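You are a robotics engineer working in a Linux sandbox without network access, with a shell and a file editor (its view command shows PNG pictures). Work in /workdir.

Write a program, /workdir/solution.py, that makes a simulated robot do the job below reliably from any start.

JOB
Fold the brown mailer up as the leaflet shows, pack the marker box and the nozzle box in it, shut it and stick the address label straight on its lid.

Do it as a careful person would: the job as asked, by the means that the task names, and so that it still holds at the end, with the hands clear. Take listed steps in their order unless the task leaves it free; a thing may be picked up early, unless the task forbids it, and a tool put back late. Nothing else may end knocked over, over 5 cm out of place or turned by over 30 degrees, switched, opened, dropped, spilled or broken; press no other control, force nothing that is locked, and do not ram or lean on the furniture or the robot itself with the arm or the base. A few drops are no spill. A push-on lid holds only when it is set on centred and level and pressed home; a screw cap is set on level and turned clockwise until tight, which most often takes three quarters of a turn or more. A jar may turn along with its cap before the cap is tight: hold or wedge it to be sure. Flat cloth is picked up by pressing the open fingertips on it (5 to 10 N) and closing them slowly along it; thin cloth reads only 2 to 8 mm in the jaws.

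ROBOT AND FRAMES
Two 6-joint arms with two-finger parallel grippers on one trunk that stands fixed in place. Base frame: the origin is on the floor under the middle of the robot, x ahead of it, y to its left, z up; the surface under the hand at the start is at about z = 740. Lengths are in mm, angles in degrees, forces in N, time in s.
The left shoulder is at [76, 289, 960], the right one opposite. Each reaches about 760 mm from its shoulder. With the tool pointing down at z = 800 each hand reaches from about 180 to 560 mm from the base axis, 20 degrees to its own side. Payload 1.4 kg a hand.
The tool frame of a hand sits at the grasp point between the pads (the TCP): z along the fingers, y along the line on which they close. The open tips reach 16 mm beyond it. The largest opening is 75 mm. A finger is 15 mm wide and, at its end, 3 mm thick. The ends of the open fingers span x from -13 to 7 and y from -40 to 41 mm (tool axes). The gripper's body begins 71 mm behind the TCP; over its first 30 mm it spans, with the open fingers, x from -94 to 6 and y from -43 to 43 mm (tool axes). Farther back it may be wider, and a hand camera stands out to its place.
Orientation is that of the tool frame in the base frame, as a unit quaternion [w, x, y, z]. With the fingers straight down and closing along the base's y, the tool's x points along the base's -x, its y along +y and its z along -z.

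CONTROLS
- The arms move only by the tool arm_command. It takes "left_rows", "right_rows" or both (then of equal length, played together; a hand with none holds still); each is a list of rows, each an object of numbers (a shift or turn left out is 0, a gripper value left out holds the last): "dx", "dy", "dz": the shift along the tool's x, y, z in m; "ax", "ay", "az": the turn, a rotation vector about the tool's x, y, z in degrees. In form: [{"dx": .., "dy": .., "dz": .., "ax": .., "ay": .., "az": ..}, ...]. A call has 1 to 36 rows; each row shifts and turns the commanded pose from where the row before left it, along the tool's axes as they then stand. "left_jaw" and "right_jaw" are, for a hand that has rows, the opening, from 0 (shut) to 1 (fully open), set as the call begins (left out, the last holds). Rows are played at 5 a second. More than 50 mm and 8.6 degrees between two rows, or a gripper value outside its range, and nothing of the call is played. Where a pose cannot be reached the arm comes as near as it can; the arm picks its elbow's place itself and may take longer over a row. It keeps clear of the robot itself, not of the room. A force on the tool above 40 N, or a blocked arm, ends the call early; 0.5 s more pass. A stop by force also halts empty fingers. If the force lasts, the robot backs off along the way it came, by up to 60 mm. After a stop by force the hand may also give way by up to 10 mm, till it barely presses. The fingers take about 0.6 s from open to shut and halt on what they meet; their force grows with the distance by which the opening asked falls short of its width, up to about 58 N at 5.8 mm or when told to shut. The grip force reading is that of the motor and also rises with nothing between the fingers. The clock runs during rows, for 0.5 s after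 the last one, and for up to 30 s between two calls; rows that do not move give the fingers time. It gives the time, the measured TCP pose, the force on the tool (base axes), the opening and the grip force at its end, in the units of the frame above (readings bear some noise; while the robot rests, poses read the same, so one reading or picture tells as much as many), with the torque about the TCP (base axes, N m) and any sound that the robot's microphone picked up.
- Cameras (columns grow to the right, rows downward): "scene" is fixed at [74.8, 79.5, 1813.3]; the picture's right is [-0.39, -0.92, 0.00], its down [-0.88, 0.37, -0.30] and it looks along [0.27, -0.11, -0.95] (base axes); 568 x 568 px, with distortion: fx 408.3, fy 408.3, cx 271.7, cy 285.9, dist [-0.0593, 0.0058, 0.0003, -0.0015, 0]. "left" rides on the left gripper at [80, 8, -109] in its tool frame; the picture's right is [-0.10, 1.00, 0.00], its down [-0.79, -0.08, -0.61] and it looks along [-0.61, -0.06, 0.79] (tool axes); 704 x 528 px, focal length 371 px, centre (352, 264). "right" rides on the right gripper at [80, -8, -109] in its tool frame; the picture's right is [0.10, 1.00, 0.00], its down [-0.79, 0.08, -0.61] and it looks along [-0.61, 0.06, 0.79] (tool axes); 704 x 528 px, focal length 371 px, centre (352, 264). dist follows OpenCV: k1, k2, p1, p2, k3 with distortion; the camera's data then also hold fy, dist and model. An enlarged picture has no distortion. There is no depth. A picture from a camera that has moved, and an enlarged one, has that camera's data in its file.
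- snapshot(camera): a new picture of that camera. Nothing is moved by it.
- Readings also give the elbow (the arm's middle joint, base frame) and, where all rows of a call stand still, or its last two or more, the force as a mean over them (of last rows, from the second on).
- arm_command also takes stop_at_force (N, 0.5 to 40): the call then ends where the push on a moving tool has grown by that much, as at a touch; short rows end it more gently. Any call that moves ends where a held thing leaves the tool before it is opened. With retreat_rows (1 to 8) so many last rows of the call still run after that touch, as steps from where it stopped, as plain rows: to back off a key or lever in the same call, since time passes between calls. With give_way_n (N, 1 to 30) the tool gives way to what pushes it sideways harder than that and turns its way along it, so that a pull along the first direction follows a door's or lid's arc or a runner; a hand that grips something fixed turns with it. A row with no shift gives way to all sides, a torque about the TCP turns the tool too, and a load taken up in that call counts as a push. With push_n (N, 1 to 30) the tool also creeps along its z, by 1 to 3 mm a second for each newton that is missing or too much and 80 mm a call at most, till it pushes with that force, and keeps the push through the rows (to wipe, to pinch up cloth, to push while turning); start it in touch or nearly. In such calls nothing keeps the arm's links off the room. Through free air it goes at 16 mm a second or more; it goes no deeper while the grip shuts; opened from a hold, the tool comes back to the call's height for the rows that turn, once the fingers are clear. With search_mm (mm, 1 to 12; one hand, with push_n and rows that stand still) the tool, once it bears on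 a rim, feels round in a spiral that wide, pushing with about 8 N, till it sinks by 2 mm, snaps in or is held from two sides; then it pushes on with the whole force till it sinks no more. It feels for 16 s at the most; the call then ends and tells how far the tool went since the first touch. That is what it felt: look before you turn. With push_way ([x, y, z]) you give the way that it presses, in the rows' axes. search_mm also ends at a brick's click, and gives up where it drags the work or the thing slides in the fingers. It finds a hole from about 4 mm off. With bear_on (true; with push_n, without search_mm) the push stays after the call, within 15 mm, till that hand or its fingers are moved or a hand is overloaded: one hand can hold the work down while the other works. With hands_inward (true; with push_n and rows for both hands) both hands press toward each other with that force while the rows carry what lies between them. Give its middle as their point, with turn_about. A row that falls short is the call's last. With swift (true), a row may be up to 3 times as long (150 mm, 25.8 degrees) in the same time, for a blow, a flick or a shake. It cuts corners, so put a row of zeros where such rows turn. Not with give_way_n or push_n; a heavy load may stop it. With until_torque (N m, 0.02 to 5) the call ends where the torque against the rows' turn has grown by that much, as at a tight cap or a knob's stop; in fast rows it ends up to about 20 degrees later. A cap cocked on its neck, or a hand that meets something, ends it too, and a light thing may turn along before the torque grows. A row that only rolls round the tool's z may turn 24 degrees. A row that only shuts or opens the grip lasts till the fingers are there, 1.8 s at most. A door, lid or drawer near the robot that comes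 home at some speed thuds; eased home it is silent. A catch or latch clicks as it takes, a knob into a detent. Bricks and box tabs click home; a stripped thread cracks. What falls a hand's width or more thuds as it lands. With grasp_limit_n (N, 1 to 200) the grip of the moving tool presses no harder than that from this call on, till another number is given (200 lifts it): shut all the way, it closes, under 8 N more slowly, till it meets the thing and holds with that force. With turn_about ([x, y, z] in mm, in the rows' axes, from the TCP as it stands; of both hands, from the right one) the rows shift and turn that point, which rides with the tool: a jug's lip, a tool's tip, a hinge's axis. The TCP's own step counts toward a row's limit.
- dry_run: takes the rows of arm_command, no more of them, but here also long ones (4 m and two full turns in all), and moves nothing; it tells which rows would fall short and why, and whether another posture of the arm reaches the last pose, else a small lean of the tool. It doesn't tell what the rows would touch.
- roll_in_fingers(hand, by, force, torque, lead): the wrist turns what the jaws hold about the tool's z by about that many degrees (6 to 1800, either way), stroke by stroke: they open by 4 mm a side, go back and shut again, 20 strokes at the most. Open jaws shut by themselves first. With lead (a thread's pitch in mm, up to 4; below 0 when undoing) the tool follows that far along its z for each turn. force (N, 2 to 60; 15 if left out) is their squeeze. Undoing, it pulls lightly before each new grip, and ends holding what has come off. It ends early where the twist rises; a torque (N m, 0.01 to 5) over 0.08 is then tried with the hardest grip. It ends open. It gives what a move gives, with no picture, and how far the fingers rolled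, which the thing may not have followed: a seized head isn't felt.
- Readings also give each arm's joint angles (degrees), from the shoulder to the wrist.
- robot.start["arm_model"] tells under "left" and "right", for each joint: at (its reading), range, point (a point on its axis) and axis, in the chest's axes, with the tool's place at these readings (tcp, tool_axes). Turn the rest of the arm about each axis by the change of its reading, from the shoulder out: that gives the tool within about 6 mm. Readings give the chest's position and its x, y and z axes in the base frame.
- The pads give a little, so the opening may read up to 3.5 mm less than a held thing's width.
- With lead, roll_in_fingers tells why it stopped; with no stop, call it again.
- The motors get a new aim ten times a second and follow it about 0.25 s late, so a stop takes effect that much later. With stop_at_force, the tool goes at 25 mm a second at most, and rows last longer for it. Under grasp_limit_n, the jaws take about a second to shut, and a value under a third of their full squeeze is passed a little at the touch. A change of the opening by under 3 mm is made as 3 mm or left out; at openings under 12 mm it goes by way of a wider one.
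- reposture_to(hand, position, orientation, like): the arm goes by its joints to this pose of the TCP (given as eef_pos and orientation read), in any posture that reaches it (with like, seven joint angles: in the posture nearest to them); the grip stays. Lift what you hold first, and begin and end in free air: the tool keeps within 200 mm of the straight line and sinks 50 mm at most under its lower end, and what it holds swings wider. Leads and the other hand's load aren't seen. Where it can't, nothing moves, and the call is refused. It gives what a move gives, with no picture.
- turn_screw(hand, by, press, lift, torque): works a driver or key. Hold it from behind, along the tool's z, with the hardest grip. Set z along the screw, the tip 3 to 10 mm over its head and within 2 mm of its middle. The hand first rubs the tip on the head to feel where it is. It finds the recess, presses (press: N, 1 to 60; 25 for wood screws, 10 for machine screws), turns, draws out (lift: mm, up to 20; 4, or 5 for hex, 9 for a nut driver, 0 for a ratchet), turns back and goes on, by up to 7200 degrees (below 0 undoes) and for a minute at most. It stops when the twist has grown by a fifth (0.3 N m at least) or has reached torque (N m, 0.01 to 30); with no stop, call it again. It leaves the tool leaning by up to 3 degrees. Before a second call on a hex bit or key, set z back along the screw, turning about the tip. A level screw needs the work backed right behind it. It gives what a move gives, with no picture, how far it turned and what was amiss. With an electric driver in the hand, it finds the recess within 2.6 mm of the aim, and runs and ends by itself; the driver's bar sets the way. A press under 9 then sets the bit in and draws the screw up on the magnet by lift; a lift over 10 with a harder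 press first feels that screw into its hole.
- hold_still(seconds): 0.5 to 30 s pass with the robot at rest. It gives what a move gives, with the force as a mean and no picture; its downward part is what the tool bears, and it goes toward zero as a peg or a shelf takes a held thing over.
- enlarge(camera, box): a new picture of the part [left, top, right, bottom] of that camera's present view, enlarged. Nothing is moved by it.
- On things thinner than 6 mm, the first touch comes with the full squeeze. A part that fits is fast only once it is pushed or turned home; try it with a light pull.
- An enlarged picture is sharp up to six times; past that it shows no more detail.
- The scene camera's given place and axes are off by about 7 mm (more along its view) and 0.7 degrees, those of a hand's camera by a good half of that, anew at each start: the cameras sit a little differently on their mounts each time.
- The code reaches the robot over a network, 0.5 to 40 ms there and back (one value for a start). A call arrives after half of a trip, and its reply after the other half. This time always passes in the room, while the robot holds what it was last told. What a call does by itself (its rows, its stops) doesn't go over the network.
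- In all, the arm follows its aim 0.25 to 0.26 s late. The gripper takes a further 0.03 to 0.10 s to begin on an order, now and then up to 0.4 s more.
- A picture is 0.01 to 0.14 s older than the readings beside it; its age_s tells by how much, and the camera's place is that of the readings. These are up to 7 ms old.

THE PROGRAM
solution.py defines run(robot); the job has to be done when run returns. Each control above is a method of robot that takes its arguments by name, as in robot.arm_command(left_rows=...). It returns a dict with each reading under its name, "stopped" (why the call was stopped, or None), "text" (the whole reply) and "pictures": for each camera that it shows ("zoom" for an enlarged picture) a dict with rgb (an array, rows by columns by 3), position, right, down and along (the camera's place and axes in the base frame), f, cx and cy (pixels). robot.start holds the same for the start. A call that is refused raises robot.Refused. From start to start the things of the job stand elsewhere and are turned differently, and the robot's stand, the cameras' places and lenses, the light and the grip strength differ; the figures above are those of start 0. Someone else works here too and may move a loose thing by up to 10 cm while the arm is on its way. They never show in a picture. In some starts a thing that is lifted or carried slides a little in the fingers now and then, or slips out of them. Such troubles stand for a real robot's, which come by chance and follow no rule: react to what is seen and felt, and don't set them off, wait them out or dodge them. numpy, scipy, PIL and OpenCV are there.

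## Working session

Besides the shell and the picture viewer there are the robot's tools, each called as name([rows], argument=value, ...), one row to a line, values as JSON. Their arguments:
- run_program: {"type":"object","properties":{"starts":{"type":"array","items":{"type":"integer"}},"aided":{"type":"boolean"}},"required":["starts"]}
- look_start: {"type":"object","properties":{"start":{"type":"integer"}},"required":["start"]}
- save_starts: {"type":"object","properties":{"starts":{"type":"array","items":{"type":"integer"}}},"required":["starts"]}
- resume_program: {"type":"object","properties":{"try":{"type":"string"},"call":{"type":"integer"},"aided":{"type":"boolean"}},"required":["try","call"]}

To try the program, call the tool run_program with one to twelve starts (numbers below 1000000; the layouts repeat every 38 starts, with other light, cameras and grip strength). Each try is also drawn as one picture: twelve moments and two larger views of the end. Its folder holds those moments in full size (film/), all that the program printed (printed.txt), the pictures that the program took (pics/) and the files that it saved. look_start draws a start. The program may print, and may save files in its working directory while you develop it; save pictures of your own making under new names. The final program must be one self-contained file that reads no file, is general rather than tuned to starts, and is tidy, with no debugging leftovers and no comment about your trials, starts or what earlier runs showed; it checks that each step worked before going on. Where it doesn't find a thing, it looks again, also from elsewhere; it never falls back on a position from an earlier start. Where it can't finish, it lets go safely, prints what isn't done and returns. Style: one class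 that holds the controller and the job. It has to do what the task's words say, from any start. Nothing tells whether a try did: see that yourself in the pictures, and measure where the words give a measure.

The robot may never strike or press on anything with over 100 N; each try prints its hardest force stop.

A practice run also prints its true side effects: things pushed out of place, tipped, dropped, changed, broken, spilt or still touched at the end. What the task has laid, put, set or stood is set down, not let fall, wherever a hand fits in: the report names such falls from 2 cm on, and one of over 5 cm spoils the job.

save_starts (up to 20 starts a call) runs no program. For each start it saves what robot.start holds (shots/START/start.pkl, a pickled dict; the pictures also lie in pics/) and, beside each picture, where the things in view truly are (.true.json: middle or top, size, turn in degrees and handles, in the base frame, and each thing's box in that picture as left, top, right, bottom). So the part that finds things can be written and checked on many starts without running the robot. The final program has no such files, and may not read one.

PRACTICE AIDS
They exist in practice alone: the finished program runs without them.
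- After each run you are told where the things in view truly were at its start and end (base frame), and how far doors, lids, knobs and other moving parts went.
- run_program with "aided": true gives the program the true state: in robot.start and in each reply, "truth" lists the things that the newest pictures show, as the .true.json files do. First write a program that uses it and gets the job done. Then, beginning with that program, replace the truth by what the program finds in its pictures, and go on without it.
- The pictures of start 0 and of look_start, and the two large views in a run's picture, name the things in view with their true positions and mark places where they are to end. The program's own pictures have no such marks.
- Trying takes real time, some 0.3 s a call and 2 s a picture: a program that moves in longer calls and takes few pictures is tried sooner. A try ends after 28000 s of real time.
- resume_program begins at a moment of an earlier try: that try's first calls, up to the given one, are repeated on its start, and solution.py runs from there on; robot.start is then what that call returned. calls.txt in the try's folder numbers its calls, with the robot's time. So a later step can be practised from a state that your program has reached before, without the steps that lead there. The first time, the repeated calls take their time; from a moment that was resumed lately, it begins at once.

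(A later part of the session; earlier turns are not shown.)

```bash
cd /workdir && cat w/dev.py; cat t/log.sh; cat t/plan.py; ls runs | tail -20
```

```text
import os, pickle, sys, time, traceback
from geo import *
np.set_printoptions(precision=1,suppress=True,linewidth=170)
def short(n): return ''.join(w[0] for w in n.split()) if 'wing' not in n and n!='lid' else n.replace('left ','l').replace('right ','r')
class Dev:
    peeled=None; shifted=False; n=0; truth={}; T0=None; tries=2; limit=1500; verbose=False; until=None
    def log(s,*a):
        if not s.dry:
            with open('log.txt','a') as f: print(*a,file=f)
    def call(s,name,**k):
        try: r=super().call(name,**k)
        except Exception as e: s.n+=1; s.log('  REFUSED',s.n,name,str(e)[:200]); raise
        s.n+=1
        extra=[l for l in r.get('text','').split('\n') if not l.startswith(('time','left_','right_','chest','left joints','right joints','stops so far'))]
        if extra and name in('arm_command','hold_still','reposture_to'): s.log('  >>',s.n,' | '.join(extra)[:200])
        if name in('snapshot','enlarge'): s.truth={**s.truth,**{t['name'].replace('brown mailer ','').replace('lid wing','wing'):t for t in r.get('truth',[])}}
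        return r
    def true(s,name='brown mailer',dy=0):
        t=s.truth.get(name)
        if t is None or s.T0 is None: return None
        return s.T0@flat(*t['centre'][:2],t['yaw']+dy,t['centre'][2])
    def err(s,M,name='brown mailer',dy=0):
        T=s.true(name,dy)
        if T is None: return '?'
        E=inv(T)@M; return '(%.0f,%.0f,%.1f)'%(*E[:2,3],(yaw_of(E)+90)%180-90)+(' tilt %d'%s.truth[name]['tilt'] if s.truth[name]['tilt'] else '')
    def views(s,name,*a,**k):
        s.V=super().views(name,*a,**k); return s.V
    def fit(s,*a,**k):
        f=super().fit(*a,**k); s.fits=getattr(s,'fits',[])[-3:]+['%.2f/%d'%(f.share,f.met)]; return f
    def keep(s,tag,name=None):
        os.makedirs('ov',exist_ok=True)
        if s.V: cv2.imwrite(f'ov/{s.n}.jpg',np.hstack([overlay(s,v,name,size=400,tag=f'{s.n} {tag} {v.camera}') for v in s.V])[...,::-1])
        V=[SimpleNamespace(**{**vars(v),'rgb':cv2.imencode('.jpg',v.rgb,[1,95])[1],'hidden':cv2.imencode('.png',v.hidden)[1]}) for v in s.V]
        pickle.dump(dict(V=V,truth=s.truth,T0=s.T0,before=s.before,where=s.where,angles=s.angles,tag=tag),open(f'ov/{s.n}.pkl','wb'))
    def look(s,*hinges):
        if s.dry: return 0
        s.truth={}; s.fits=[]; s.before=(dict(s.where),dict(s.angles),hinges); t=time.process_time(); d=super().look(*hinges); tag=sys._getframe(1).f_code.co_name
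        if tag=='verify': tag=sys._getframe(2).f_code.co_name
        A=' '.join('%s %d/%d'%(short(n),s.angles[n],t['now']) for n,t in s.truth.items() if n in s.angles and 'now' in t and (n in hinges or abs(t['now']-s.angles[n])>5))
        A+=''.join(' %s %d/?'%(short(n),s.angles[n]) for n in hinges if n not in s.truth)
        s.log('  look',s.n,tag,''.join(v.camera[0] for v in s.V),'moved %.0f'%d,'M(%d,%d,%d)'%(*s.M[:2,3],yaw_of(s.M)),'err',s.err(s.M),*s.fits,A,'%.1fs'%(time.process_time()-t)); s.keep(tag,'mailer'); return d
    def locate(s,name,cameras):
        if s.dry: return
        s.truth={}; s.fits=[]; s.before=(dict(s.where),dict(s.angles),())
        try: super().locate(name,cameras)
        finally:
            s.log('  locate',s.n,name,''.join(v.camera[0] for v in s.V),'moved %.0f %.0f'%gap(s.before[0][name],s.where[name]),'err',s.err(s.where[name],*(('address label',0) if name=='label' else (name,90))),*s.fits); s.keep('locate',name)
    def grip(s,h,*a,**k):
        w=super().grip(h,*a,**k)
        if a[0]==0: s.log('  grip',s.n,h[0],w)
        return w
    def move(s,h,*a,**k):
        super().move(h,*a,**k)
        if s.verbose and not s.dry:
            f=sys._getframe(1); s.log('    ',s.n,f.f_code.co_name,f.f_lineno,h[0],'at',s.at(h)[:3,3],'lag',(s.meant(h)-s.at(h))[:3,3],'w',s.reading[h+'_width'],'lead %.1f'%np.abs(s.sent[h]-s.joints(h)).max())
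    def calibrate(s):
        super().calibrate(); t=s.truth.get('brown mailer')
        if t: s.T0=s.M@inv(flat(*t['centre'][:2],t['yaw']))
        s.log('cal',s.n,'M',s.M[:2,3],round(yaw_of(s.M)),'table',np.array(s.table),'res',np.sort(np.linalg.norm(s.res[36:-8].reshape(-1,6),axis=1))[[-1,-2,-3,-10]],len(s.res[36:-8])//6,'tips',np.abs(s.res[-8:]).max().round(1))
    def adjust(s,*a):
        s.res=super().adjust(*a); return s.res
    def discover(s,*names,**k):
        s.V=[]; s.before=(dict(s.where),dict(s.angles),())
        try: super().discover(*names,**k)
        finally:
            s.log('discover',s.n,*[f"{short(n)} {s.where[n][:2,3].round()} {yaw_of(s.where[n]):.0f} "+(s.err(s.where[n],*(('address label',0) if n=='label' else (n,90))) if n in('label',*BOXES) else '') for n in names if n in s.where]); s.keep('discover')
    def find(s,views,*a,**k):
        s.V=views; return super().find(views,*a,**k)
    def arrange(s,*a):
        t0=time.process_time(); w=super().arrange(*a)
        s.log('  way',*[('(%d,%d,%d)'%(*x[:2,3],round(yaw_of(x))) if isinstance(x,np.ndarray) and x.ndim==2 else x) for x in w],'%.0fs'%(time.process_time()-t0)); return w
    def withdraw(s):
        e=sys.exc_info()[1]; super().withdraw()
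    def expect(s,fact,trouble):
        if not fact: s.log('  !!',s.n,trouble)
        super().expect(fact,trouble)
    def work(s):
        tries=[]
        while step:=next(s.steps(),None):
            s.mark(step[0])
            if time.time()-s.began>s.limit or (s.until and s.until in step[0]): s.log('STOP'); return
            tries.append((step[0],s.step(*step)))
            if tries.count(tries[-1])>=s.tries+(tries[-1][1] in('carry','drag')) and (next(s.steps(),None) or [0])[0]==step[0]: s.mark('GAVE UP'); return
        s.mark('DONE')
    def save(s):
        os.makedirs('st',exist_ok=True); pickle.dump({k:v for k,v in s.__dict__.items() if k not in('robot','V','reading')},open(f'st/{s.n}.pkl','wb'))
    def mark(s,tag): s.wait(.5); s.save(); s.log('==',s.n,tag,'t=%d real=%d cpu=%d'%(s.reading['time'],time.time()-s.began,time.process_time()))
    @classmethod
    def resume(c,robot,run,n):
        s=c.__new__(c); s.__dict__=pickle.load(open(f'/workdir/runs/{run}/st/{n}.pkl','rb')); s.robot=robot; s.reading=robot.start; s.began=time.time()
        for k in('tries','limit','verbose','until'): s.__dict__.pop(k,None)
        return s
    @classmethod
    def main(c,robot,run=None,n=None):
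        import contextlib
        if run: s=c.resume(robot,run,n)
        else: s=c(robot); s.began=time.time()
        class Out:
            def write(o,t):
                if t.strip(): s.log('  PRINT',t.strip())
            def flush(o): pass
        with contextlib.redirect_stdout(Out()):
            try:
                if not run: s.prepare()
                s.work()
            except Exception: s.log(traceback.format_exc()[-900:])
def overlay(s,v,name=None,M=None,angles=None,size=None,tag=''):
    im=v.rgb.copy(); im[cv2.morphologyEx(v.hidden,cv2.MORPH_GRADIENT,np.ones((2,2),'u1'))>0]=(255,0,255)
    for nm in ([name] if name else s.where):
        if nm not in s.where: continue
        parts=bodies(nm,s.where[nm] if M is None else M,angles or s.angles); l,i,o=s.contour(v,parts)
        for u in project(v,rims_of(parts)[l,i])[0]: cv2.circle(im,(u*8).round().astype(int).tolist(),10,(0,255,0),-1,cv2.LINE_AA,3)
    if size: im=cv2.resize(im,(int(size*im.shape[1]/im.shape[0]),size),interpolation=cv2.INTER_AREA)
    cv2.putText(im,tag,(3,14),0,.5,(255,255,0),1); return im
def sheet(ims,cols,out='/tmp/m.png'):
    h=max(i.shape[0] for i in ims); w=max(i.shape[1] for i in ims); W=np.zeros((h*((len(ims)-1)//cols+1),w*cols,3),'u1')
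    for k,i in enumerate(ims): W[k//cols*h:k//cols*h+i.shape[0],k%cols*w:k%cols*w+i.shape[1]]=i
    cv2.imwrite(out,W[...,::-1])
def load(path):
    D=pickle.load(open(path,'rb'))
    for v in D['V']: v.rgb=cv2.imdecode(v.rgb,1); v.hidden=cv2.imdecode(v.hidden,0)
    return D
#!/bin/bash
r=$1; shift
for k in "$@"; do echo "--- $k"; grep -E "^==|way|!!|>>|PRINT|Error|look.*step|STOP|File|locate" runs/${r}_start$k/log.txt | awk '/^==/{printf "\n%s %s", $2, $(NF-2); next} {sub(/^ +/,""); sub(/look [0-9]+ step /,""); sub(/PRINT Trouble while trying to [a-z ]*:/,"T:"); printf " | %s", substr($0,1,130)}' | sed -e 's/ moved / mv/g' -e 's/ [0-9.]*s |/ |/g' -e 's/ [0-9.]*s$//'; echo; done
import sys,json; sys.path.insert(0,'/workdir/w')
from stub import *
from job import *
def truth(i):
    D={}
    for c in ('scene','left','right'):
        for t in json.load(open(f'/workdir/shots/{i}/pics/000_{c}.true.json'))['things']: D[t['name']]=t
    return D
class J(Job):
    def look(s,*a): return 0
    def locate(s,*a): pass
    def in_hand(s,h,n,held): return held
    def settle(s,*a): pass
    def expect(s,f,t):
        if 'place' in t: super().expect(f,t)
    def joints(s,h): return s.goal[h] if hasattr(s,'log') else super().joints(h)
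    def play(s,h,p,**k): s.sent[h]=p[-1]; s.reading={**s.reading,h+'_width':max(s.jaw[h],2)}
    def call(s,*a,**k): pass
    def arrange(s,ways,*t):
        w=super().arrange(ways,*t); mv=w[0] in('carry','drag'); k=0 if mv else ways.index(w)
        s.log.append('[%s %s %d,%d,%d]'%(w[0][0]+w[2][0],''.join(x[0] for x in w[3].split())+str(w[5]) if w[0]=='carry' else w[3],*w[1][:2,3],round(yaw_of(w[1]))) if mv else ''.join(x[0] for x in w[0].split('_'))+(str(k) if k else '')+(str(w[3][1:]).replace(' ','') if w[0]=='pack' and any(w[3][2:]) else '')); return w
    def step(s,name,hinges,ways):
        import io,contextlib
        o=io.StringIO()
        with contextlib.redirect_stdout(o): a=super().step(name,hinges,ways)
        if o.getvalue(): raise RuntimeError(o.getvalue().strip())
        return a
def setup(k):
    r=Stub(k); s=J(r); s.log=[]; T=truth(k); W=pickle.load(open(f'/tmp/ov{k}.pkl','rb'))[1]
    f=lambda n,dy,z: flat(*T[n]['centre'][:2],T[n]['yaw']+dy,z)
    s.where={'mailer':f('brown mailer',0,740)}; m=s.M[:2,3]
    s.where['leaflet']=W.get('leaflet',flat(m[0]+200,m[1]+370,-90))
    for n in BOXES: s.where[n]=f(n,90,758)
    s.where['board']=between(*(s.where[n] for n in BOXES),.5); s.where['board'][2,3]=744
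    s.where['label']=s.where['feeder']=f('address label',0,815) if 'address label' in T else flat(380,-400,-90,815)
    s.table=(min(pickle.load(open('/workdir/t/edges.pkl','rb'))[k][0],m[0]-104),1100)
    for h in HANDS: s.park(h)
    return s
if __name__=='__main__':
  for k in map(int,sys.argv[1:]):
    t=time.time(); s=setup(k); o='(%d,%d,%d)'%(*s.M[:2,3],yaw_of(s.M))
    try: s.work()
    except RuntimeError as e: s.log.append(f'FAIL {e}')
    print(k,o,' '.join(s.log),'%.0fs'%(time.time()-t),flush=True)
061_start35
061_start6
062_start0
063_start0
064_start0
064_start13
064_start24
064_start35
064_start6
065_start0
065_start13
065_start24
065_start25
065_start35
066_start0
066_start13
066_start24
066_start25
066_start35
067_start13
```

run_program(starts=[0,13,24,6,2,19,1], aided=true)

```text
start 0: the program ran to its end; ended at 755 s after 446 calls; force stops 0; side effects: none; picture: runs/068_start0/film.png
truly, at the start (base frame, mm): brown mailer middle [382.0, -150.0, 741.0], turned -122.0 degrees; marker box middle [382.0, 368.0, 758.0], turned -46.0 degrees; brown mailer inside top [386.0, -152.0, 743.0], turned -122.0 degrees; nozzle box middle [440.0, 308.0, 758.0], turned -46.0 degrees; address label middle [463.0, -479.0, 815.0], turned -68.0 degrees; brown mailer right outer wall middle [316.0, -257.0, 741.0], turned to -0.0 degrees (shut 90.0, open 0.0); brown mailer front wall middle [307.0, -103.0, 741.0], turned to 0.0 degrees (shut 90.0, open 0.0); brown mailer left front ear middle [368.0, -6.0, 741.0], turned to -0.0 degrees (shut 90.0, open 0.0); brown mailer right front ear middle [247.0, -202.0, 741.0], turned to -0.0 degrees (shut 90.0, open 0.0); brown mailer back wall middle [458.0, -196.0, 741.0], turned to -0.0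 degrees (shut 90.0, open 0.0); brown mailer right wall top middle [298.0, -288.0, 741.0], turned to 0.0 degrees (shut 90.0, open 0.0); brown mailer right back ear middle [397.0, -294.0, 741.0], turned to 0.0 degrees (shut 90.0, open 0.0); brown mailer right inner wall middle [279.0, -318.0, 741.0], turned to 0.0 degrees (shut 90.0, open 0.0); brown mailer left outer wall middle [448.0, -42.0, 741.0], turned to -0.0 degrees (shut 90.0, open 0.0); brown mailer left wall top middle [467.0, -12.0, 741.0], turned to 0.0 degrees (shut 90.0, open 0.0); brown mailer left inner wall middle [485.0, 18.0, 741.0], turned to 0.0 degrees (shut 90.0, open 0.0)
truly, at the end (base frame, mm): brown mailer middle [413.0, -118.0, 741.0], turned -97.0 degrees; marker box middle [382.0, 368.0, 758.0], turned -46.0 degrees; brown mailer inside top [417.0, -119.0, 743.0], turned -97.0 degrees; nozzle box middle [440.0, 308.0, 758.0], turned -46.0 degrees; address label middle [463.0, -479.0, 815.0], turned -68.0 degrees; web order board middle [404.0, 331.0, 744.0], turned -46.0 degrees; brown mailer right inner wall middle [388.0, -314.0, 742.0], turned to 0.1 degrees (shut 90.0, open 0.0); brown mailer right wall top middle [392.0, -279.0, 742.0], turned to -0.1 degrees (shut 90.0, open 0.0); brown mailer right front ear middle [365.0, -205.0, 776.0], turned to 84.6 degrees (shut 90.0, open 0.0); brown mailer right outer wall middle [397.0, -243.0, 742.0], turned to 0.2 degrees (shut 90.0, open 0.0); label feeder middle [500.0, -463.0, 777.0], turned -68.0 degrees; brown mailer right back ear middle [464.0, -221.0, 780.0], turned to 76.5 degrees (shut 90.0, open 0.0); brown mailer right lid wing middle [546.0, -242.0, 820.0], turned to 0.8 degrees (shut 90.0, open 0.0); brown mailer front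 wall middle [353.0, -110.0, 773.0], turned to 81.6 degrees (shut 90.0, open 0.0); brown mailer back wall middle [494.0, -129.0, 763.0], turned to 40.8 degrees (shut 90.0, open 0.0); brown mailer lid middle [559.0, -137.0, 820.0], turned to -0.1 degrees (shut 90.0, open 0.0)
truly, parts that move: brown mailer right outer wall turns from 90 (shut) to 0 (open) degrees: -0 at the start, -2 to 2 on the way, 0.2 at the end; brown mailer front wall turns from 90 (shut) to 0 (open) degrees: 0 at the start, 0 to 138.2 on the way, 81.6 at the end; brown mailer left front ear turns from 90 (shut) to 0 (open) degrees: -0 at the start, -6.6 to 149.3 on the way, 88.5 at the end; brown mailer right front ear turns from 90 (shut) to 0 (open) degrees: -0 at the start, -6.6 to 149.5 on the way, 84.6 at the end; brown mailer back wall turns from 90 (shut) to 0 (open) degrees: -0 at the start, -0.3 to 87.5 on the way, 40.8 at the end; brown mailer right wall top turns from 90 (shut) to 0 (open) degrees: 0 at the start, -0.1 to 1.2 on the way, -0.1 at the end; brown mailer right back ear turns from 90 (shut) to 0 (open) degrees: 0 at the start, 0 to 140.6 on the way, 76.5 at the end; brown mailer right inner wall turns from 90 (shut) to 0 (open) degrees: 0 at the start, 0 to 0.3 on the way, 0.1 at the end

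start 13: the program ran to its end; ended at 763 s after 458 calls; force stops 0; side effects: none; picture: runs/068_start13/film.png
truly, at the start (base frame, mm): brown mailer middle [287.0, 113.0, 741.0], turned -102.0 degrees; marker box middle [345.0, 510.0, 758.0], turned -28.0 degrees; brown mailer inside top [291.0, 112.0, 743.0], turned -102.0 degrees; nozzle box middle [419.0, 471.0, 758.0], turned -28.0 degrees; address label middle [417.0, -276.0, 815.0], turned -60.0 degrees; brown mailer right outer wall middle [260.0, -10.0, 741.0], turned to -0.0 degrees (shut 90.0, open 0.0); brown mailer right wall top middle [252.0, -45.0, 741.0], turned to 0.0 degrees (shut 90.0, open 0.0); brown mailer right back ear middle [348.0, -18.0, 741.0], turned to 0.0 degrees (shut 90.0, open 0.0); brown mailer right inner wall middle [244.0, -79.0, 741.0], turned to 0.0 degrees (shut 90.0, open 0.0); brown mailer right front ear middle [176.0, 20.0, 741.0], turned to -0.0 degrees (shut 90.0, open 0.0); brown mailer back wall middle [374.0, 94.0, 741.0], turned to -0.0 degrees (shut 90.0, open 0.0); brown mailer front wall middle [200.0, 132.0, 741.0], turned to 0.0 degrees (shut 90.0, open 0.0); brown mailer right lid wing middle [436.0, -28.0, 741.0], turned to 0.0 degrees (shut 90.0, open 0.0); brown mailer lid middle [459.0, 75.0, 741.0], turned to -0.0 degrees (shut 90.0, open 0.0); brown mailer left outer wall middle [314.0, 236.0, 741.0], turned to -0.0 degrees (shut 90.0, open 0.0); brown mailer left back ear middle [397.0, 207.0, 741.0], turned to 0.0 degrees (shut 90.0, open 0.0)
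truly, at the end (base frame, mm): brown mailer middle [398.0, 49.0, 742.0], turned -95.0 degrees; marker box middle [345.0, 510.0, 758.0], turned -28.0 degrees; brown mailer inside top [402.0, 48.0, 743.0], turned -95.0 degrees; nozzle box middle [419.0, 471.0, 758.0], turned -28.0 degrees; address label middle [417.0, -276.0, 815.0], turned -60.0 degrees; web order board middle [378.0, 482.0, 744.0], turned -28.0 degrees; label feeder middle [452.0, -256.0, 777.0], turned -60.0 degrees; brown mailer left wall top middle [409.0, 182.0, 796.0], turned to 42.5 degrees (shut 90.0, open 0.0); brown mailer left inner wall middle [407.0, 153.0, 812.0], turned to 63.0 degrees (shut 90.0, open 0.0); brown mailer left front ear middle [370.0, 142.0, 776.0], turned to 89.0 degrees (shut 90.0, open 0.0); brown mailer left outer wall middle [408.0, 162.0, 767.0], turned to 51.1 degrees (shut 90.0, open 0.0); brown mailer right inner wall middle [382.0, -148.0, 742.0], turned to -0.2 degrees (shut 90.0, open 0.0); brown mailer left back ear middle [470.0, 136.0, 781.0], turned to 82.8 degrees (shut 90.0, open 0.0); brown mailer right wall top middle [385.0, -113.0, 742.0], turned to 0.2 degrees (shut 90.0, open 0.0); web order leaflet middle [645.0, 420.0, 873.0], turned -90.0 degrees; brown mailer right outer wall middle [388.0, -77.0, 742.0], turned to 0.1 degrees (shut 90.0, open 0.0)
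truly, parts that move: brown mailer right outer wall turns from 90 (shut) to 0 (open) degrees: -0 at the start, -0.5 to 1.9 on the way, 0.1 at the end; brown mailer right wall top turns from 90 (shut) to 0 (open) degrees: 0 at the start, 0 to 0.7 on the way, 0.2 at the end; brown mailer right back ear turns from 90 (shut) to 0 (open) degrees: 0 at the start, 0 to 137.7 on the way, 76.3 at the end; brown mailer right inner wall turns from 90 (shut) to 0 (open) degrees: 0 at the start, -0.3 to 0 on the way, -0.2 at the end; brown mailer right front ear turns from 90 (shut) to 0 (open) degrees: -0 at the start, -7.6 to 149.5 on the way, 83.3 at the end; brown mailer back wall turns from 90 (shut) to 0 (open) degrees: -0 at the start, -0.3 to 86.6 on the way, 40.1 at the end; brown mailer front wall turns from 90 (shut) to 0 (open) degrees: 0 at the start, 0 to 138.7 on the way, 82 at the end; brown mailer right lid wing turns from 90 (shut) to 0 (open) degrees: 0 at the start, 0 to 0.8 on the way, 0.5 at the end

start 24: the program ran to its end; ended at 468 s after 282 calls; force stops 0; side effects: none; picture: runs/068_start24/film.png
truly, at the start (base frame, mm): brown mailer middle [447.0, -25.0, 741.0], turned -54.0 degrees; marker box middle [443.0, 370.0, 758.0], turned 26.0 degrees; brown mailer inside top [450.0, -23.0, 743.0], turned -54.0 degrees; nozzle box middle [518.0, 406.0, 758.0], turned 26.0 degrees; address label middle [567.0, -350.0, 815.0], turned -124.0 degrees; brown mailer left front ear middle [308.0, 17.0, 741.0], turned to -0.0 degrees (shut 90.0, open 0.0); brown mailer front wall middle [375.0, -77.0, 741.0], turned to 0.0 degrees (shut 90.0, open 0.0); brown mailer left outer wall middle [373.0, 77.0, 741.0], turned to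 -0.0 degrees (shut 90.0, open 0.0); brown mailer left wall top middle [352.0, 106.0, 741.0], turned to -0.0 degrees (shut 90.0, open 0.0); brown mailer left inner wall middle [332.0, 135.0, 741.0], turned to 0.0 degrees (shut 90.0, open 0.0); brown mailer right front ear middle [442.0, -170.0, 741.0], turned to -0.0 degrees (shut 90.0, open 0.0); web order board middle [485.0, 379.0, 744.0], turned 26.0 degrees; brown mailer left back ear middle [451.0, 119.0, 741.0], turned to 0.0 degrees (shut 90.0, open 0.0); brown mailer back wall middle [519.0, 27.0, 741.0], turned to -0.0 degrees (shut 90.0, open 0.0); brown mailer right outer wall middle [520.0, -127.0, 741.0], turned to -0.0 degrees (shut 90.0, open 0.0); brown mailer right wall top middle [541.0, -157.0, 741.0], turned to 0.0 degrees (shut 90.0, open 0.0)
truly, at the end (base frame, mm): brown mailer middle [399.0, -89.0, 741.0], turned -78.0 degrees; marker box middle [443.0, 370.0, 758.0], turned 26.0 degrees; brown mailer inside top [403.0, -89.0, 743.0], turned -78.0 degrees; nozzle box middle [518.0, 406.0, 758.0], turned 26.0 degrees; address label middle [567.0, -350.0, 815.0], turned -124.0 degrees; web order board middle [485.0, 379.0, 744.0], turned 26.0 degrees; brown mailer right front ear middle [342.0, -219.0, 759.0], turned to 0.6 degrees (shut 90.0, open 0.0); brown mailer right inner wall middle [439.0, -282.0, 744.0], turned to 0.6 degrees (shut 90.0, open 0.0); brown mailer right wall top middle [432.0, -248.0, 742.0], turned to 0.7 degrees (shut 90.0, open 0.0); brown mailer right outer wall middle [425.0, -213.0, 742.0], turned to 0.7 degrees (shut 90.0, open 0.0); brown mailer left inner wall middle [359.0, 104.0, 742.0], turned to 0.0 degrees (shut 90.0, open 0.0); brown mailer front wall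 middle [318.0, -106.0, 759.0], turned to 33.5 degrees (shut 90.0, open 0.0); label feeder middle [600.0, -372.0, 777.0], turned -124.0 degrees; brown mailer left wall top middle [367.0, 69.0, 742.0], turned to 0.1 degrees (shut 90.0, open 0.0); brown mailer right back ear middle [504.0, -163.0, 766.0], turned to 82.3 degrees (shut 90.0, open 0.0); brown mailer left outer wall middle [374.0, 34.0, 742.0], turned to 0.1 degrees (shut 90.0, open 0.0)
truly, parts that move: brown mailer left front ear turns from 90 (shut) to 0 (open) degrees: -0 at the start, -0 to 0.4 on the way, 0.3 at the end; brown mailer front wall turns from 90 (shut) to 0 (open) degrees: 0 at the start, 0 to 61.4 on the way, 33.5 at the end; brown mailer left outer wall turns from 90 (shut) to 0 (open) degrees: -0 at the start, -0 to 1.2 on the way, 0.1 at the end; brown mailer left wall top turns from 90 (shut) to 0 (open) degrees: -0 at the start, -0 to 0.2 on the way, 0.1 at the end; brown mailer left inner wall turns from 90 (shut) to 0 (open) degrees: 0 at the start, 0 to 0 on the way, 0 at the end; brown mailer right front ear turns from 90 (shut) to 0 (open) degrees: -0 at the start, -0 to 0.7 on the way, 0.6 at the end; brown mailer left back ear turns from 90 (shut) to 0 (open) degrees: 0 at the start, 0 to 141 on the way, 83.2 at the end; brown mailer back wall turns from 90 (shut) to 0 (open) degrees: -0 at the start, -0.4 to 5.6 on the way, -0 at the end

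start 6: the program ran to its end; ended at 967 s after 542 calls; force stops 0; side effects: none; picture: runs/068_start6/film.png
truly, at the start (base frame, mm): brown mailer middle [455.0, -174.0, 741.0], turned -108.0 degrees; marker box middle [460.0, 273.0, 758.0], turned -139.0 degrees; brown mailer inside top [459.0, -176.0, 743.0], turned -108.0 degrees; nozzle box middle [397.0, 218.0, 758.0], turned -139.0 degrees; address label middle [506.0, -484.0, 815.0], turned -69.0 degrees; brown mailer right front ear middle [336.0, -256.0, 741.0], turned to -0.0 degrees (shut 90.0, open 0.0); brown mailer right outer wall middle [416.0, -294.0, 741.0], turned to -0.0 degrees (shut 90.0, open 0.0); brown mailer right wall top middle [404.0, -328.0, 741.0], turned to 0.0 degrees (shut 90.0, open 0.0); brown mailer right inner wall middle [393.0, -361.0, 741.0], turned to 0.0 degrees (shut 90.0, open 0.0); brown mailer front wall middle [371.0, -146.0, 741.0], turned to 0.0 degrees (shut 90.0, open 0.0); brown mailer left front ear middle [408.0, -38.0, 741.0], turned to -0.0 degrees (shut 90.0, open 0.0); brown mailer right back ear middle [502.0, -311.0, 741.0], turned to 0.0 degrees (shut 90.0, open 0.0); web order board middle [422.0, 253.0, 744.0], turned -139.0 degrees; brown mailer left inner wall middle [517.0, 13.0, 741.0], turned to 0.0 degrees (shut 90.0, open 0.0); brown mailer left wall top middle [506.0, -21.0, 741.0], turned to 0.0 degrees (shut 90.0, open 0.0); brown mailer back wall middle [540.0, -202.0, 741.0], turned to -0.0 degrees (shut 90.0, open 0.0)
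truly, at the end (base frame, mm): brown mailer middle [391.0, 2.0, 741.0], turned -91.0 degrees; marker box middle [460.0, 273.0, 758.0], turned -139.0 degrees; brown mailer inside top [395.0, 2.0, 743.0], turned -91.0 degrees; nozzle box middle [397.0, 218.0, 758.0], turned -139.0 degrees; address label middle [506.0, -484.0, 815.0], turned -69.0 degrees; brown mailer right inner wall middle [386.0, -195.0, 742.0], turned to 0.2 degrees (shut 90.0, open 0.0); label feeder middle [543.0, -469.0, 777.0], turned -69.0 degrees; brown mailer right wall top middle [387.0, -159.0, 742.0], turned to -0.1 degrees (shut 90.0, open 0.0); brown mailer right lid wing middle [446.0, -105.0, 862.0], turned to 0.8 degrees (shut 90.0, open 0.0); brown mailer right outer wall middle [388.0, -124.0, 742.0], turned to 0.1 degrees (shut 90.0, open 0.0); brown mailer right front ear middle [357.0, -92.0, 772.0], turned to 77.1 degrees (shut 90.0, open 0.0); brown mailer right back ear middle [421.0, -91.0, 773.0], turned to 83.0 degrees (shut 90.0, open 0.0); brown mailer tuck flap middle [450.0, 1.0, 945.0], turned to 0.1 degrees (shut 90.0, open 0.0); brown mailer lid middle [449.0, 1.0, 861.0], turned to -0.0 degrees (shut 90.0, open 0.0); brown mailer front wall middle [335.0, 4.0, 774.0], turned to 91.2 degrees (shut 90.0, open 0.0)
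truly, parts that move: brown mailer right front ear turns from 90 (shut) to 0 (open) degrees: -0 at the start, -9.5 to 149.9 on the way, 77.1 at the end; brown mailer right outer wall turns from 90 (shut) to 0 (open) degrees: -0 at the start, -3.6 to 6.6 on the way, 0.1 at the end; brown mailer right wall top turns from 90 (shut) to 0 (open) degrees: 0 at the start, -0.7 to 4.7 on the way, -0.1 at the end; brown mailer right inner wall turns from 90 (shut) to 0 (open) degrees: 0 at the start, 0 to 4.2 on the way, 0.2 at the end; brown mailer front wall turns from 90 (shut) to 0 (open) degrees: 0 at the start, 0 to 139.6 on the way, 91.2 at the end; brown mailer left front ear turns from 90 (shut) to 0 (open) degrees: -0 at the start, -9.5 to 149.4 on the way, 89.5 at the end; brown mailer right back ear turns from 90 (shut) to 0 (open) degrees: 0 at the start, 0 to 140.5 on the way, 83 at the end; brown mailer left inner wall turns from 90 (shut) to 0 (open) degrees: 0 at the start, 0 to 107.8 on the way, 91.5 at the end

start 2: the program ran to its end; ended at 779 s after 499 calls; force stops 1, the hardest at 40 N; side effects: none; picture: runs/068_start2/film.png
truly, at the start (base frame, mm): brown mailer middle [400.0, -154.0, 741.0], turned -84.0 degrees; marker box middle [456.0, 243.0, 758.0], turned -148.0 degrees; brown mailer inside top [404.0, -153.0, 743.0], turned -84.0 degrees; nozzle box middle [385.0, 198.0, 758.0], turned -148.0 degrees; address label middle [468.0, -418.0, 815.0], turned -126.0 degrees; brown mailer front wall middle [311.0, -163.0, 741.0], turned to 0.0 degrees (shut 90.0, open 0.0); brown mailer right front ear middle [325.0, -277.0, 741.0], turned to -0.0 degrees (shut 90.0, open 0.0); brown mailer right outer wall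 middle [413.0, -279.0, 741.0], turned to -0.0 degrees (shut 90.0, open 0.0); brown mailer right wall top middle [417.0, -315.0, 741.0], turned to 0.0 degrees (shut 90.0, open 0.0); brown mailer right inner wall middle [421.0, -350.0, 741.0], turned to 0.0 degrees (shut 90.0, open 0.0); brown mailer back wall middle [488.0, -144.0, 741.0], turned to -0.0 degrees (shut 90.0, open 0.0); brown mailer left front ear middle [300.0, -49.0, 741.0], turned to -0.0 degrees (shut 90.0, open 0.0); brown mailer right back ear middle [499.0, -259.0, 741.0], turned to 0.0 degrees (shut 90.0, open 0.0); brown mailer left outer wall middle [386.0, -28.0, 741.0], turned to -0.0 degrees (shut 90.0, open 0.0); brown mailer left wall top middle [382.0, 7.0, 741.0], turned to 0.0 degrees (shut 90.0, open 0.0); brown mailer left back ear middle [474.0, -30.0, 741.0], turned to 0.0 degrees (shut 90.0, open 0.0)
truly, at the end (base frame, mm): brown mailer middle [378.0, -119.0, 778.0], turned -99.0 degrees; marker box middle [456.0, 243.0, 758.0], turned -148.0 degrees; brown mailer inside top [382.0, -119.0, 776.0], turned -99.0 degrees; nozzle box middle [385.0, 198.0, 758.0], turned -148.0 degrees; address label middle [468.0, -418.0, 815.0], turned -126.0 degrees; brown mailer right inner wall middle [347.0, -313.0, 778.0], turned to 0.7 degrees (shut 90.0, open 0.0); brown mailer right wall top middle [353.0, -279.0, 778.0], turned to -0.7 degrees (shut 90.0, open 0.0); brown mailer right front ear middle [353.0, -209.0, 836.0], turned to 82.5 degrees (shut 90.0, open 0.0); brown mailer right outer wall middle [358.0, -243.0, 778.0], turned to 0.1 degrees (shut 90.0, open 0.0); label feeder middle [501.0, -442.0, 777.0], turned -126.0 degrees; brown mailer right back ear middle [437.0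, -224.0, 767.0], turned to 78.6 degrees (shut 90.0, open 0.0); brown mailer front wall middle [345.0, -113.0, 844.0], turned to 68.8 degrees (shut 90.0, open 0.0); web order board middle [415.0, 229.0, 744.0], turned -148.0 degrees; brown mailer right lid wing middle [523.0, -249.0, 742.0], turned to 0.5 degrees (shut 90.0, open 0.0); brown mailer back wall middle [453.0, -131.0, 742.0], turned to 39.7 degrees (shut 90.0, open 0.0); brown mailer lid middle [539.0, -144.0, 742.0], turned to -0.1 degrees (shut 90.0, open 0.0)
truly, parts that move: brown mailer front wall turns from 90 (shut) to 0 (open) degrees: 0 at the start, 0 to 136.3 on the way, 68.8 at the end; brown mailer right front ear turns from 90 (shut) to 0 (open) degrees: -0 at the start, -3.2 to 149.5 on the way, 82.5 at the end; brown mailer right outer wall turns from 90 (shut) to 0 (open) degrees: -0 at the start, -0.1 to 0.9 on the way, 0.1 at the end; brown mailer right wall top turns from 90 (shut) to 0 (open) degrees: 0 at the start, -0.9 to 0 on the way, -0.7 at the end; brown mailer right inner wall turns from 90 (shut) to 0 (open) degrees: 0 at the start, 0 to 1 on the way, 0.7 at the end; brown mailer back wall turns from 90 (shut) to 0 (open) degrees: -0 at the start, -0.3 to 86.1 on the way, 39.7 at the end; brown mailer left front ear turns from 90 (shut) to 0 (open) degrees: -0 at the start, -3.2 to 149.4 on the way, 71.3 at the end; brown mailer right back ear turns from 90 (shut) to 0 (open) degrees: 0 at the start, 0 to 143 on the way, 78.6 at the end

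start 19: the program ran to its end; ended at 847 s after 510 calls; force stops 0; side effects: none; picture: runs/068_start19/film.png
truly, at the start (base frame, mm): brown mailer middle [425.0, -7.0, 741.0], turned -122.0 degrees; marker box middle [412.0, 367.0, 758.0], turned 103.0 degrees; brown mailer inside top [428.0, -9.0, 743.0], turned -122.0 degrees; nozzle box middle [392.0, 449.0, 758.0], turned 103.0 degrees; address label middle [483.0, -347.0, 815.0], turned -116.0 degrees; brown mailer left front ear middle [411.0, 137.0, 741.0], turned to -0.0 degrees (shut 90.0, open 0.0); brown mailer front wall middle [349.0, 40.0, 741.0], turned to 0.0 degrees (shut 90.0, open 0.0); web order board middle [412.0, 410.0, 744.0], turned 103.0 degrees; brown mailer left wall top middle [510.0, 130.0, 741.0], turned to 0.0 degrees (shut 90.0, open 0.0); brown mailer left outer wall middle [491.0, 100.0, 741.0], turned to -0.0 degrees (shut 90.0, open 0.0); brown mailer left inner wall middle [529.0, 160.0, 741.0], turned to 0.0 degrees (shut 90.0, open 0.0); label feeder middle [519.0, -365.0, 777.0], turned -116.0 degrees; brown mailer right inner wall middle [320.0, -174.0, 741.0], turned to 0.0 degrees (shut 90.0, open 0.0); brown mailer right front ear middle [290.0, -58.0, 741.0], turned to -0.0 degrees (shut 90.0, open 0.0); brown mailer right wall top middle [339.0, -144.0, 741.0], turned to 0.0 degrees (shut 90.0, open 0.0); brown mailer left back ear middle [560.0, 44.0, 741.0], turned to 0.0 degrees (shut 90.0, open 0.0)
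truly, at the end (base frame, mm): brown mailer middle [399.0, 55.0, 741.0], turned -95.0 degrees; marker box middle [412.0, 367.0, 758.0], turned 103.0 degrees; brown mailer inside top [403.0, 55.0, 743.0], turned -95.0 degrees; nozzle box middle [392.0, 449.0, 758.0], turned 103.0 degrees; address label middle [483.0, -347.0, 815.0], turned -116.0 degrees; web order board middle [412.0, 410.0, 744.0], turned 103.0 degrees; label feeder middle [519.0, -365.0, 777.0], turned -116.0 degrees; brown mailer left wall top middle [410.0, 189.0, 795.0], turned to 40.6 degrees (shut 90.0, open 0.0); brown mailer left inner wall middle [408.0, 160.0, 812.0], turned to 64.3 degrees (shut 90.0, open 0.0); brown mailer left front ear middle [370.0, 148.0, 776.0], turned to 88.8 degrees (shut 90.0, open 0.0); brown mailer left outer wall middle [409.0, 169.0, 767.0], turned to 50.8 degrees (shut 90.0, open 0.0); brown mailer right inner wall middle [383.0, -141.0, 742.0], turned to -0.0 degrees (shut 90.0, open 0.0); brown mailer left back ear middle [468.0, 143.0, 781.0], turned to 82.3 degrees (shut 90.0, open 0.0); brown mailer right wall top middle [386.0, -106.0, 742.0], turned to -0.0 degrees (shut 90.0, open 0.0); brown mailer left lid wing middle [551.0, 149.0, 825.0], turned to 0.7 degrees (shut 90.0, open 0.0); brown mailer front wall middle [338.0, 60.0, 773.0], turned to 81.5 degrees (shut 90.0, open 0.0)
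truly, parts that move: brown mailer left front ear turns from 90 (shut) to 0 (open) degrees: -0 at the start, -6.1 to 149.8 on the way, 88.8 at the end; brown mailer front wall turns from 90 (shut) to 0 (open) degrees: 0 at the start, 0 to 137.9 on the way, 81.5 at the end; brown mailer left wall top turns from 90 (shut) to 0 (open) degrees: 0 at the start, -0.7 to 71.6 on the way, 40.6 at the end; brown mailer left outer wall turns from 90 (shut) to 0 (open) degrees: -0 at the start, -1.9 to 90.3 on the way, 50.8 at the end; brown mailer left inner wall turns from 90 (shut) to 0 (open) degrees: 0 at the start, 0 to 114.1 on the way, 64.3 at the end; brown mailer right inner wall turns from 90 (shut) to 0 (open) degrees: 0 at the start, 0 to 0.5 on the way, -0 at the end; brown mailer right front ear turns from 90 (shut) to 0 (open) degrees: -0 at the start, -6.1 to 149.6 on the way, 84.6 at the end; brown mailer right wall top turns from 90 (shut) to 0 (open) degrees: 0 at the start, 0 to 0.8 on the way, -0 at the end

start 1: the program ran to its end; ended at 769 s after 462 calls; force stops 0; side effects: none; picture: runs/068_start1/film.png
truly, at the start (base frame, mm): brown mailer middle [477.0, 57.0, 741.0], turned -64.0 degrees; marker box middle [522.0, 435.0, 758.0], turned 27.0 degrees; brown mailer inside top [480.0, 59.0, 743.0], turned -64.0 degrees; nozzle box middle [597.0, 473.0, 758.0], turned 27.0 degrees; address label middle [647.0, -278.0, 815.0], turned -83.0 degrees; brown mailer left inner wall middle [391.0, 235.0, 741.0], turned to 0.0 degrees (shut 90.0, open 0.0); brown mailer left wall top middle [407.0, 203.0, 741.0], turned to 0.0 degrees (shut 90.0, open 0.0); brown mailer left front ear middle [348.0, 123.0, 741.0], turned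 to -0.0 degrees (shut 90.0, open 0.0); brown mailer left outer wall middle [422.0, 171.0, 741.0], turned to -0.0 degrees (shut 90.0, open 0.0); brown mailer front wall middle [397.0, 19.0, 741.0], turned to 0.0 degrees (shut 90.0, open 0.0); brown mailer left back ear middle [506.0, 199.0, 741.0], turned to 0.0 degrees (shut 90.0, open 0.0); brown mailer right front ear middle [448.0, -84.0, 741.0], turned to -0.0 degrees (shut 90.0, open 0.0); brown mailer back wall middle [557.0, 96.0, 741.0], turned to -0.0 degrees (shut 90.0, open 0.0); brown mailer left lid wing middle [590.0, 229.0, 741.0], turned to 0.0 degrees (shut 90.0, open 0.0); brown mailer right outer wall middle [531.0, -56.0, 741.0], turned to -0.0 degrees (shut 90.0, open 0.0); brown mailer right wall top middle [547.0, -88.0, 741.0], turned to 0.0 degrees (shut 90.0, open 0.0)
truly, at the end (base frame, mm): brown mailer middle [438.0, -3.0, 741.0], turned -95.0 degrees; marker box middle [522.0, 435.0, 758.0], turned 27.0 degrees; brown mailer inside top [442.0, -4.0, 743.0], turned -95.0 degrees; nozzle box middle [597.0, 473.0, 758.0], turned 27.0 degrees; address label middle [647.0, -278.0, 815.0], turned -83.0 degrees; brown mailer right inner wall middle [420.0, -199.0, 742.0], turned to 0.3 degrees (shut 90.0, open 0.0); brown mailer right wall top middle [423.0, -164.0, 742.0], turned to -0.2 degrees (shut 90.0, open 0.0); brown mailer left wall top middle [450.0, 130.0, 796.0], turned to 42.2 degrees (shut 90.0, open 0.0); web order board middle [564.0, 445.0, 744.0], turned 27.0 degrees; brown mailer left inner wall middle [448.0, 100.0, 811.0], turned to 65.3 degrees (shut 90.0, open 0.0); brown mailer right outer wall middle [426.0, -129.0, 742.0], turned to 0.2 degrees (shut 90.0, open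 0.0); brown mailer right front ear middle [393.0, -91.0, 776.0], turned to 85.8 degrees (shut 90.0, open 0.0); brown mailer left front ear middle [410.0, 90.0, 776.0], turned to 88.8 degrees (shut 90.0, open 0.0); brown mailer left outer wall middle [448.0, 110.0, 767.0], turned to 50.9 degrees (shut 90.0, open 0.0); brown mailer right back ear middle [493.0, -103.0, 781.0], turned to 79.5 degrees (shut 90.0, open 0.0); brown mailer left back ear middle [510.0, 84.0, 781.0], turned to 82.5 degrees (shut 90.0, open 0.0)
truly, parts that move: brown mailer left inner wall turns from 90 (shut) to 0 (open) degrees: 0 at the start, 0 to 117.1 on the way, 65.3 at the end; brown mailer left wall top turns from 90 (shut) to 0 (open) degrees: 0 at the start, -0.7 to 76.4 on the way, 42.2 at the end; brown mailer left front ear turns from 90 (shut) to 0 (open) degrees: -0 at the start, -5 to 149.8 on the way, 88.8 at the end; brown mailer left outer wall turns from 90 (shut) to 0 (open) degrees: -0 at the start, -0.5 to 90.2 on the way, 50.9 at the end; brown mailer front wall turns from 90 (shut) to 0 (open) degrees: 0 at the start, 0 to 137.4 on the way, 81.2 at the end; brown mailer left back ear turns from 90 (shut) to 0 (open) degrees: 0 at the start, 0 to 139.7 on the way, 82.5 at the end; brown mailer right front ear turns from 90 (shut) to 0 (open) degrees: -0 at the start, -5 to 150.1 on the way, 85.8 at the end; brown mailer back wall turns from 90 (shut) to 0 (open) degrees: -0 at the start, -0.3 to 86.4 on the way, 40.6 at the end
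```

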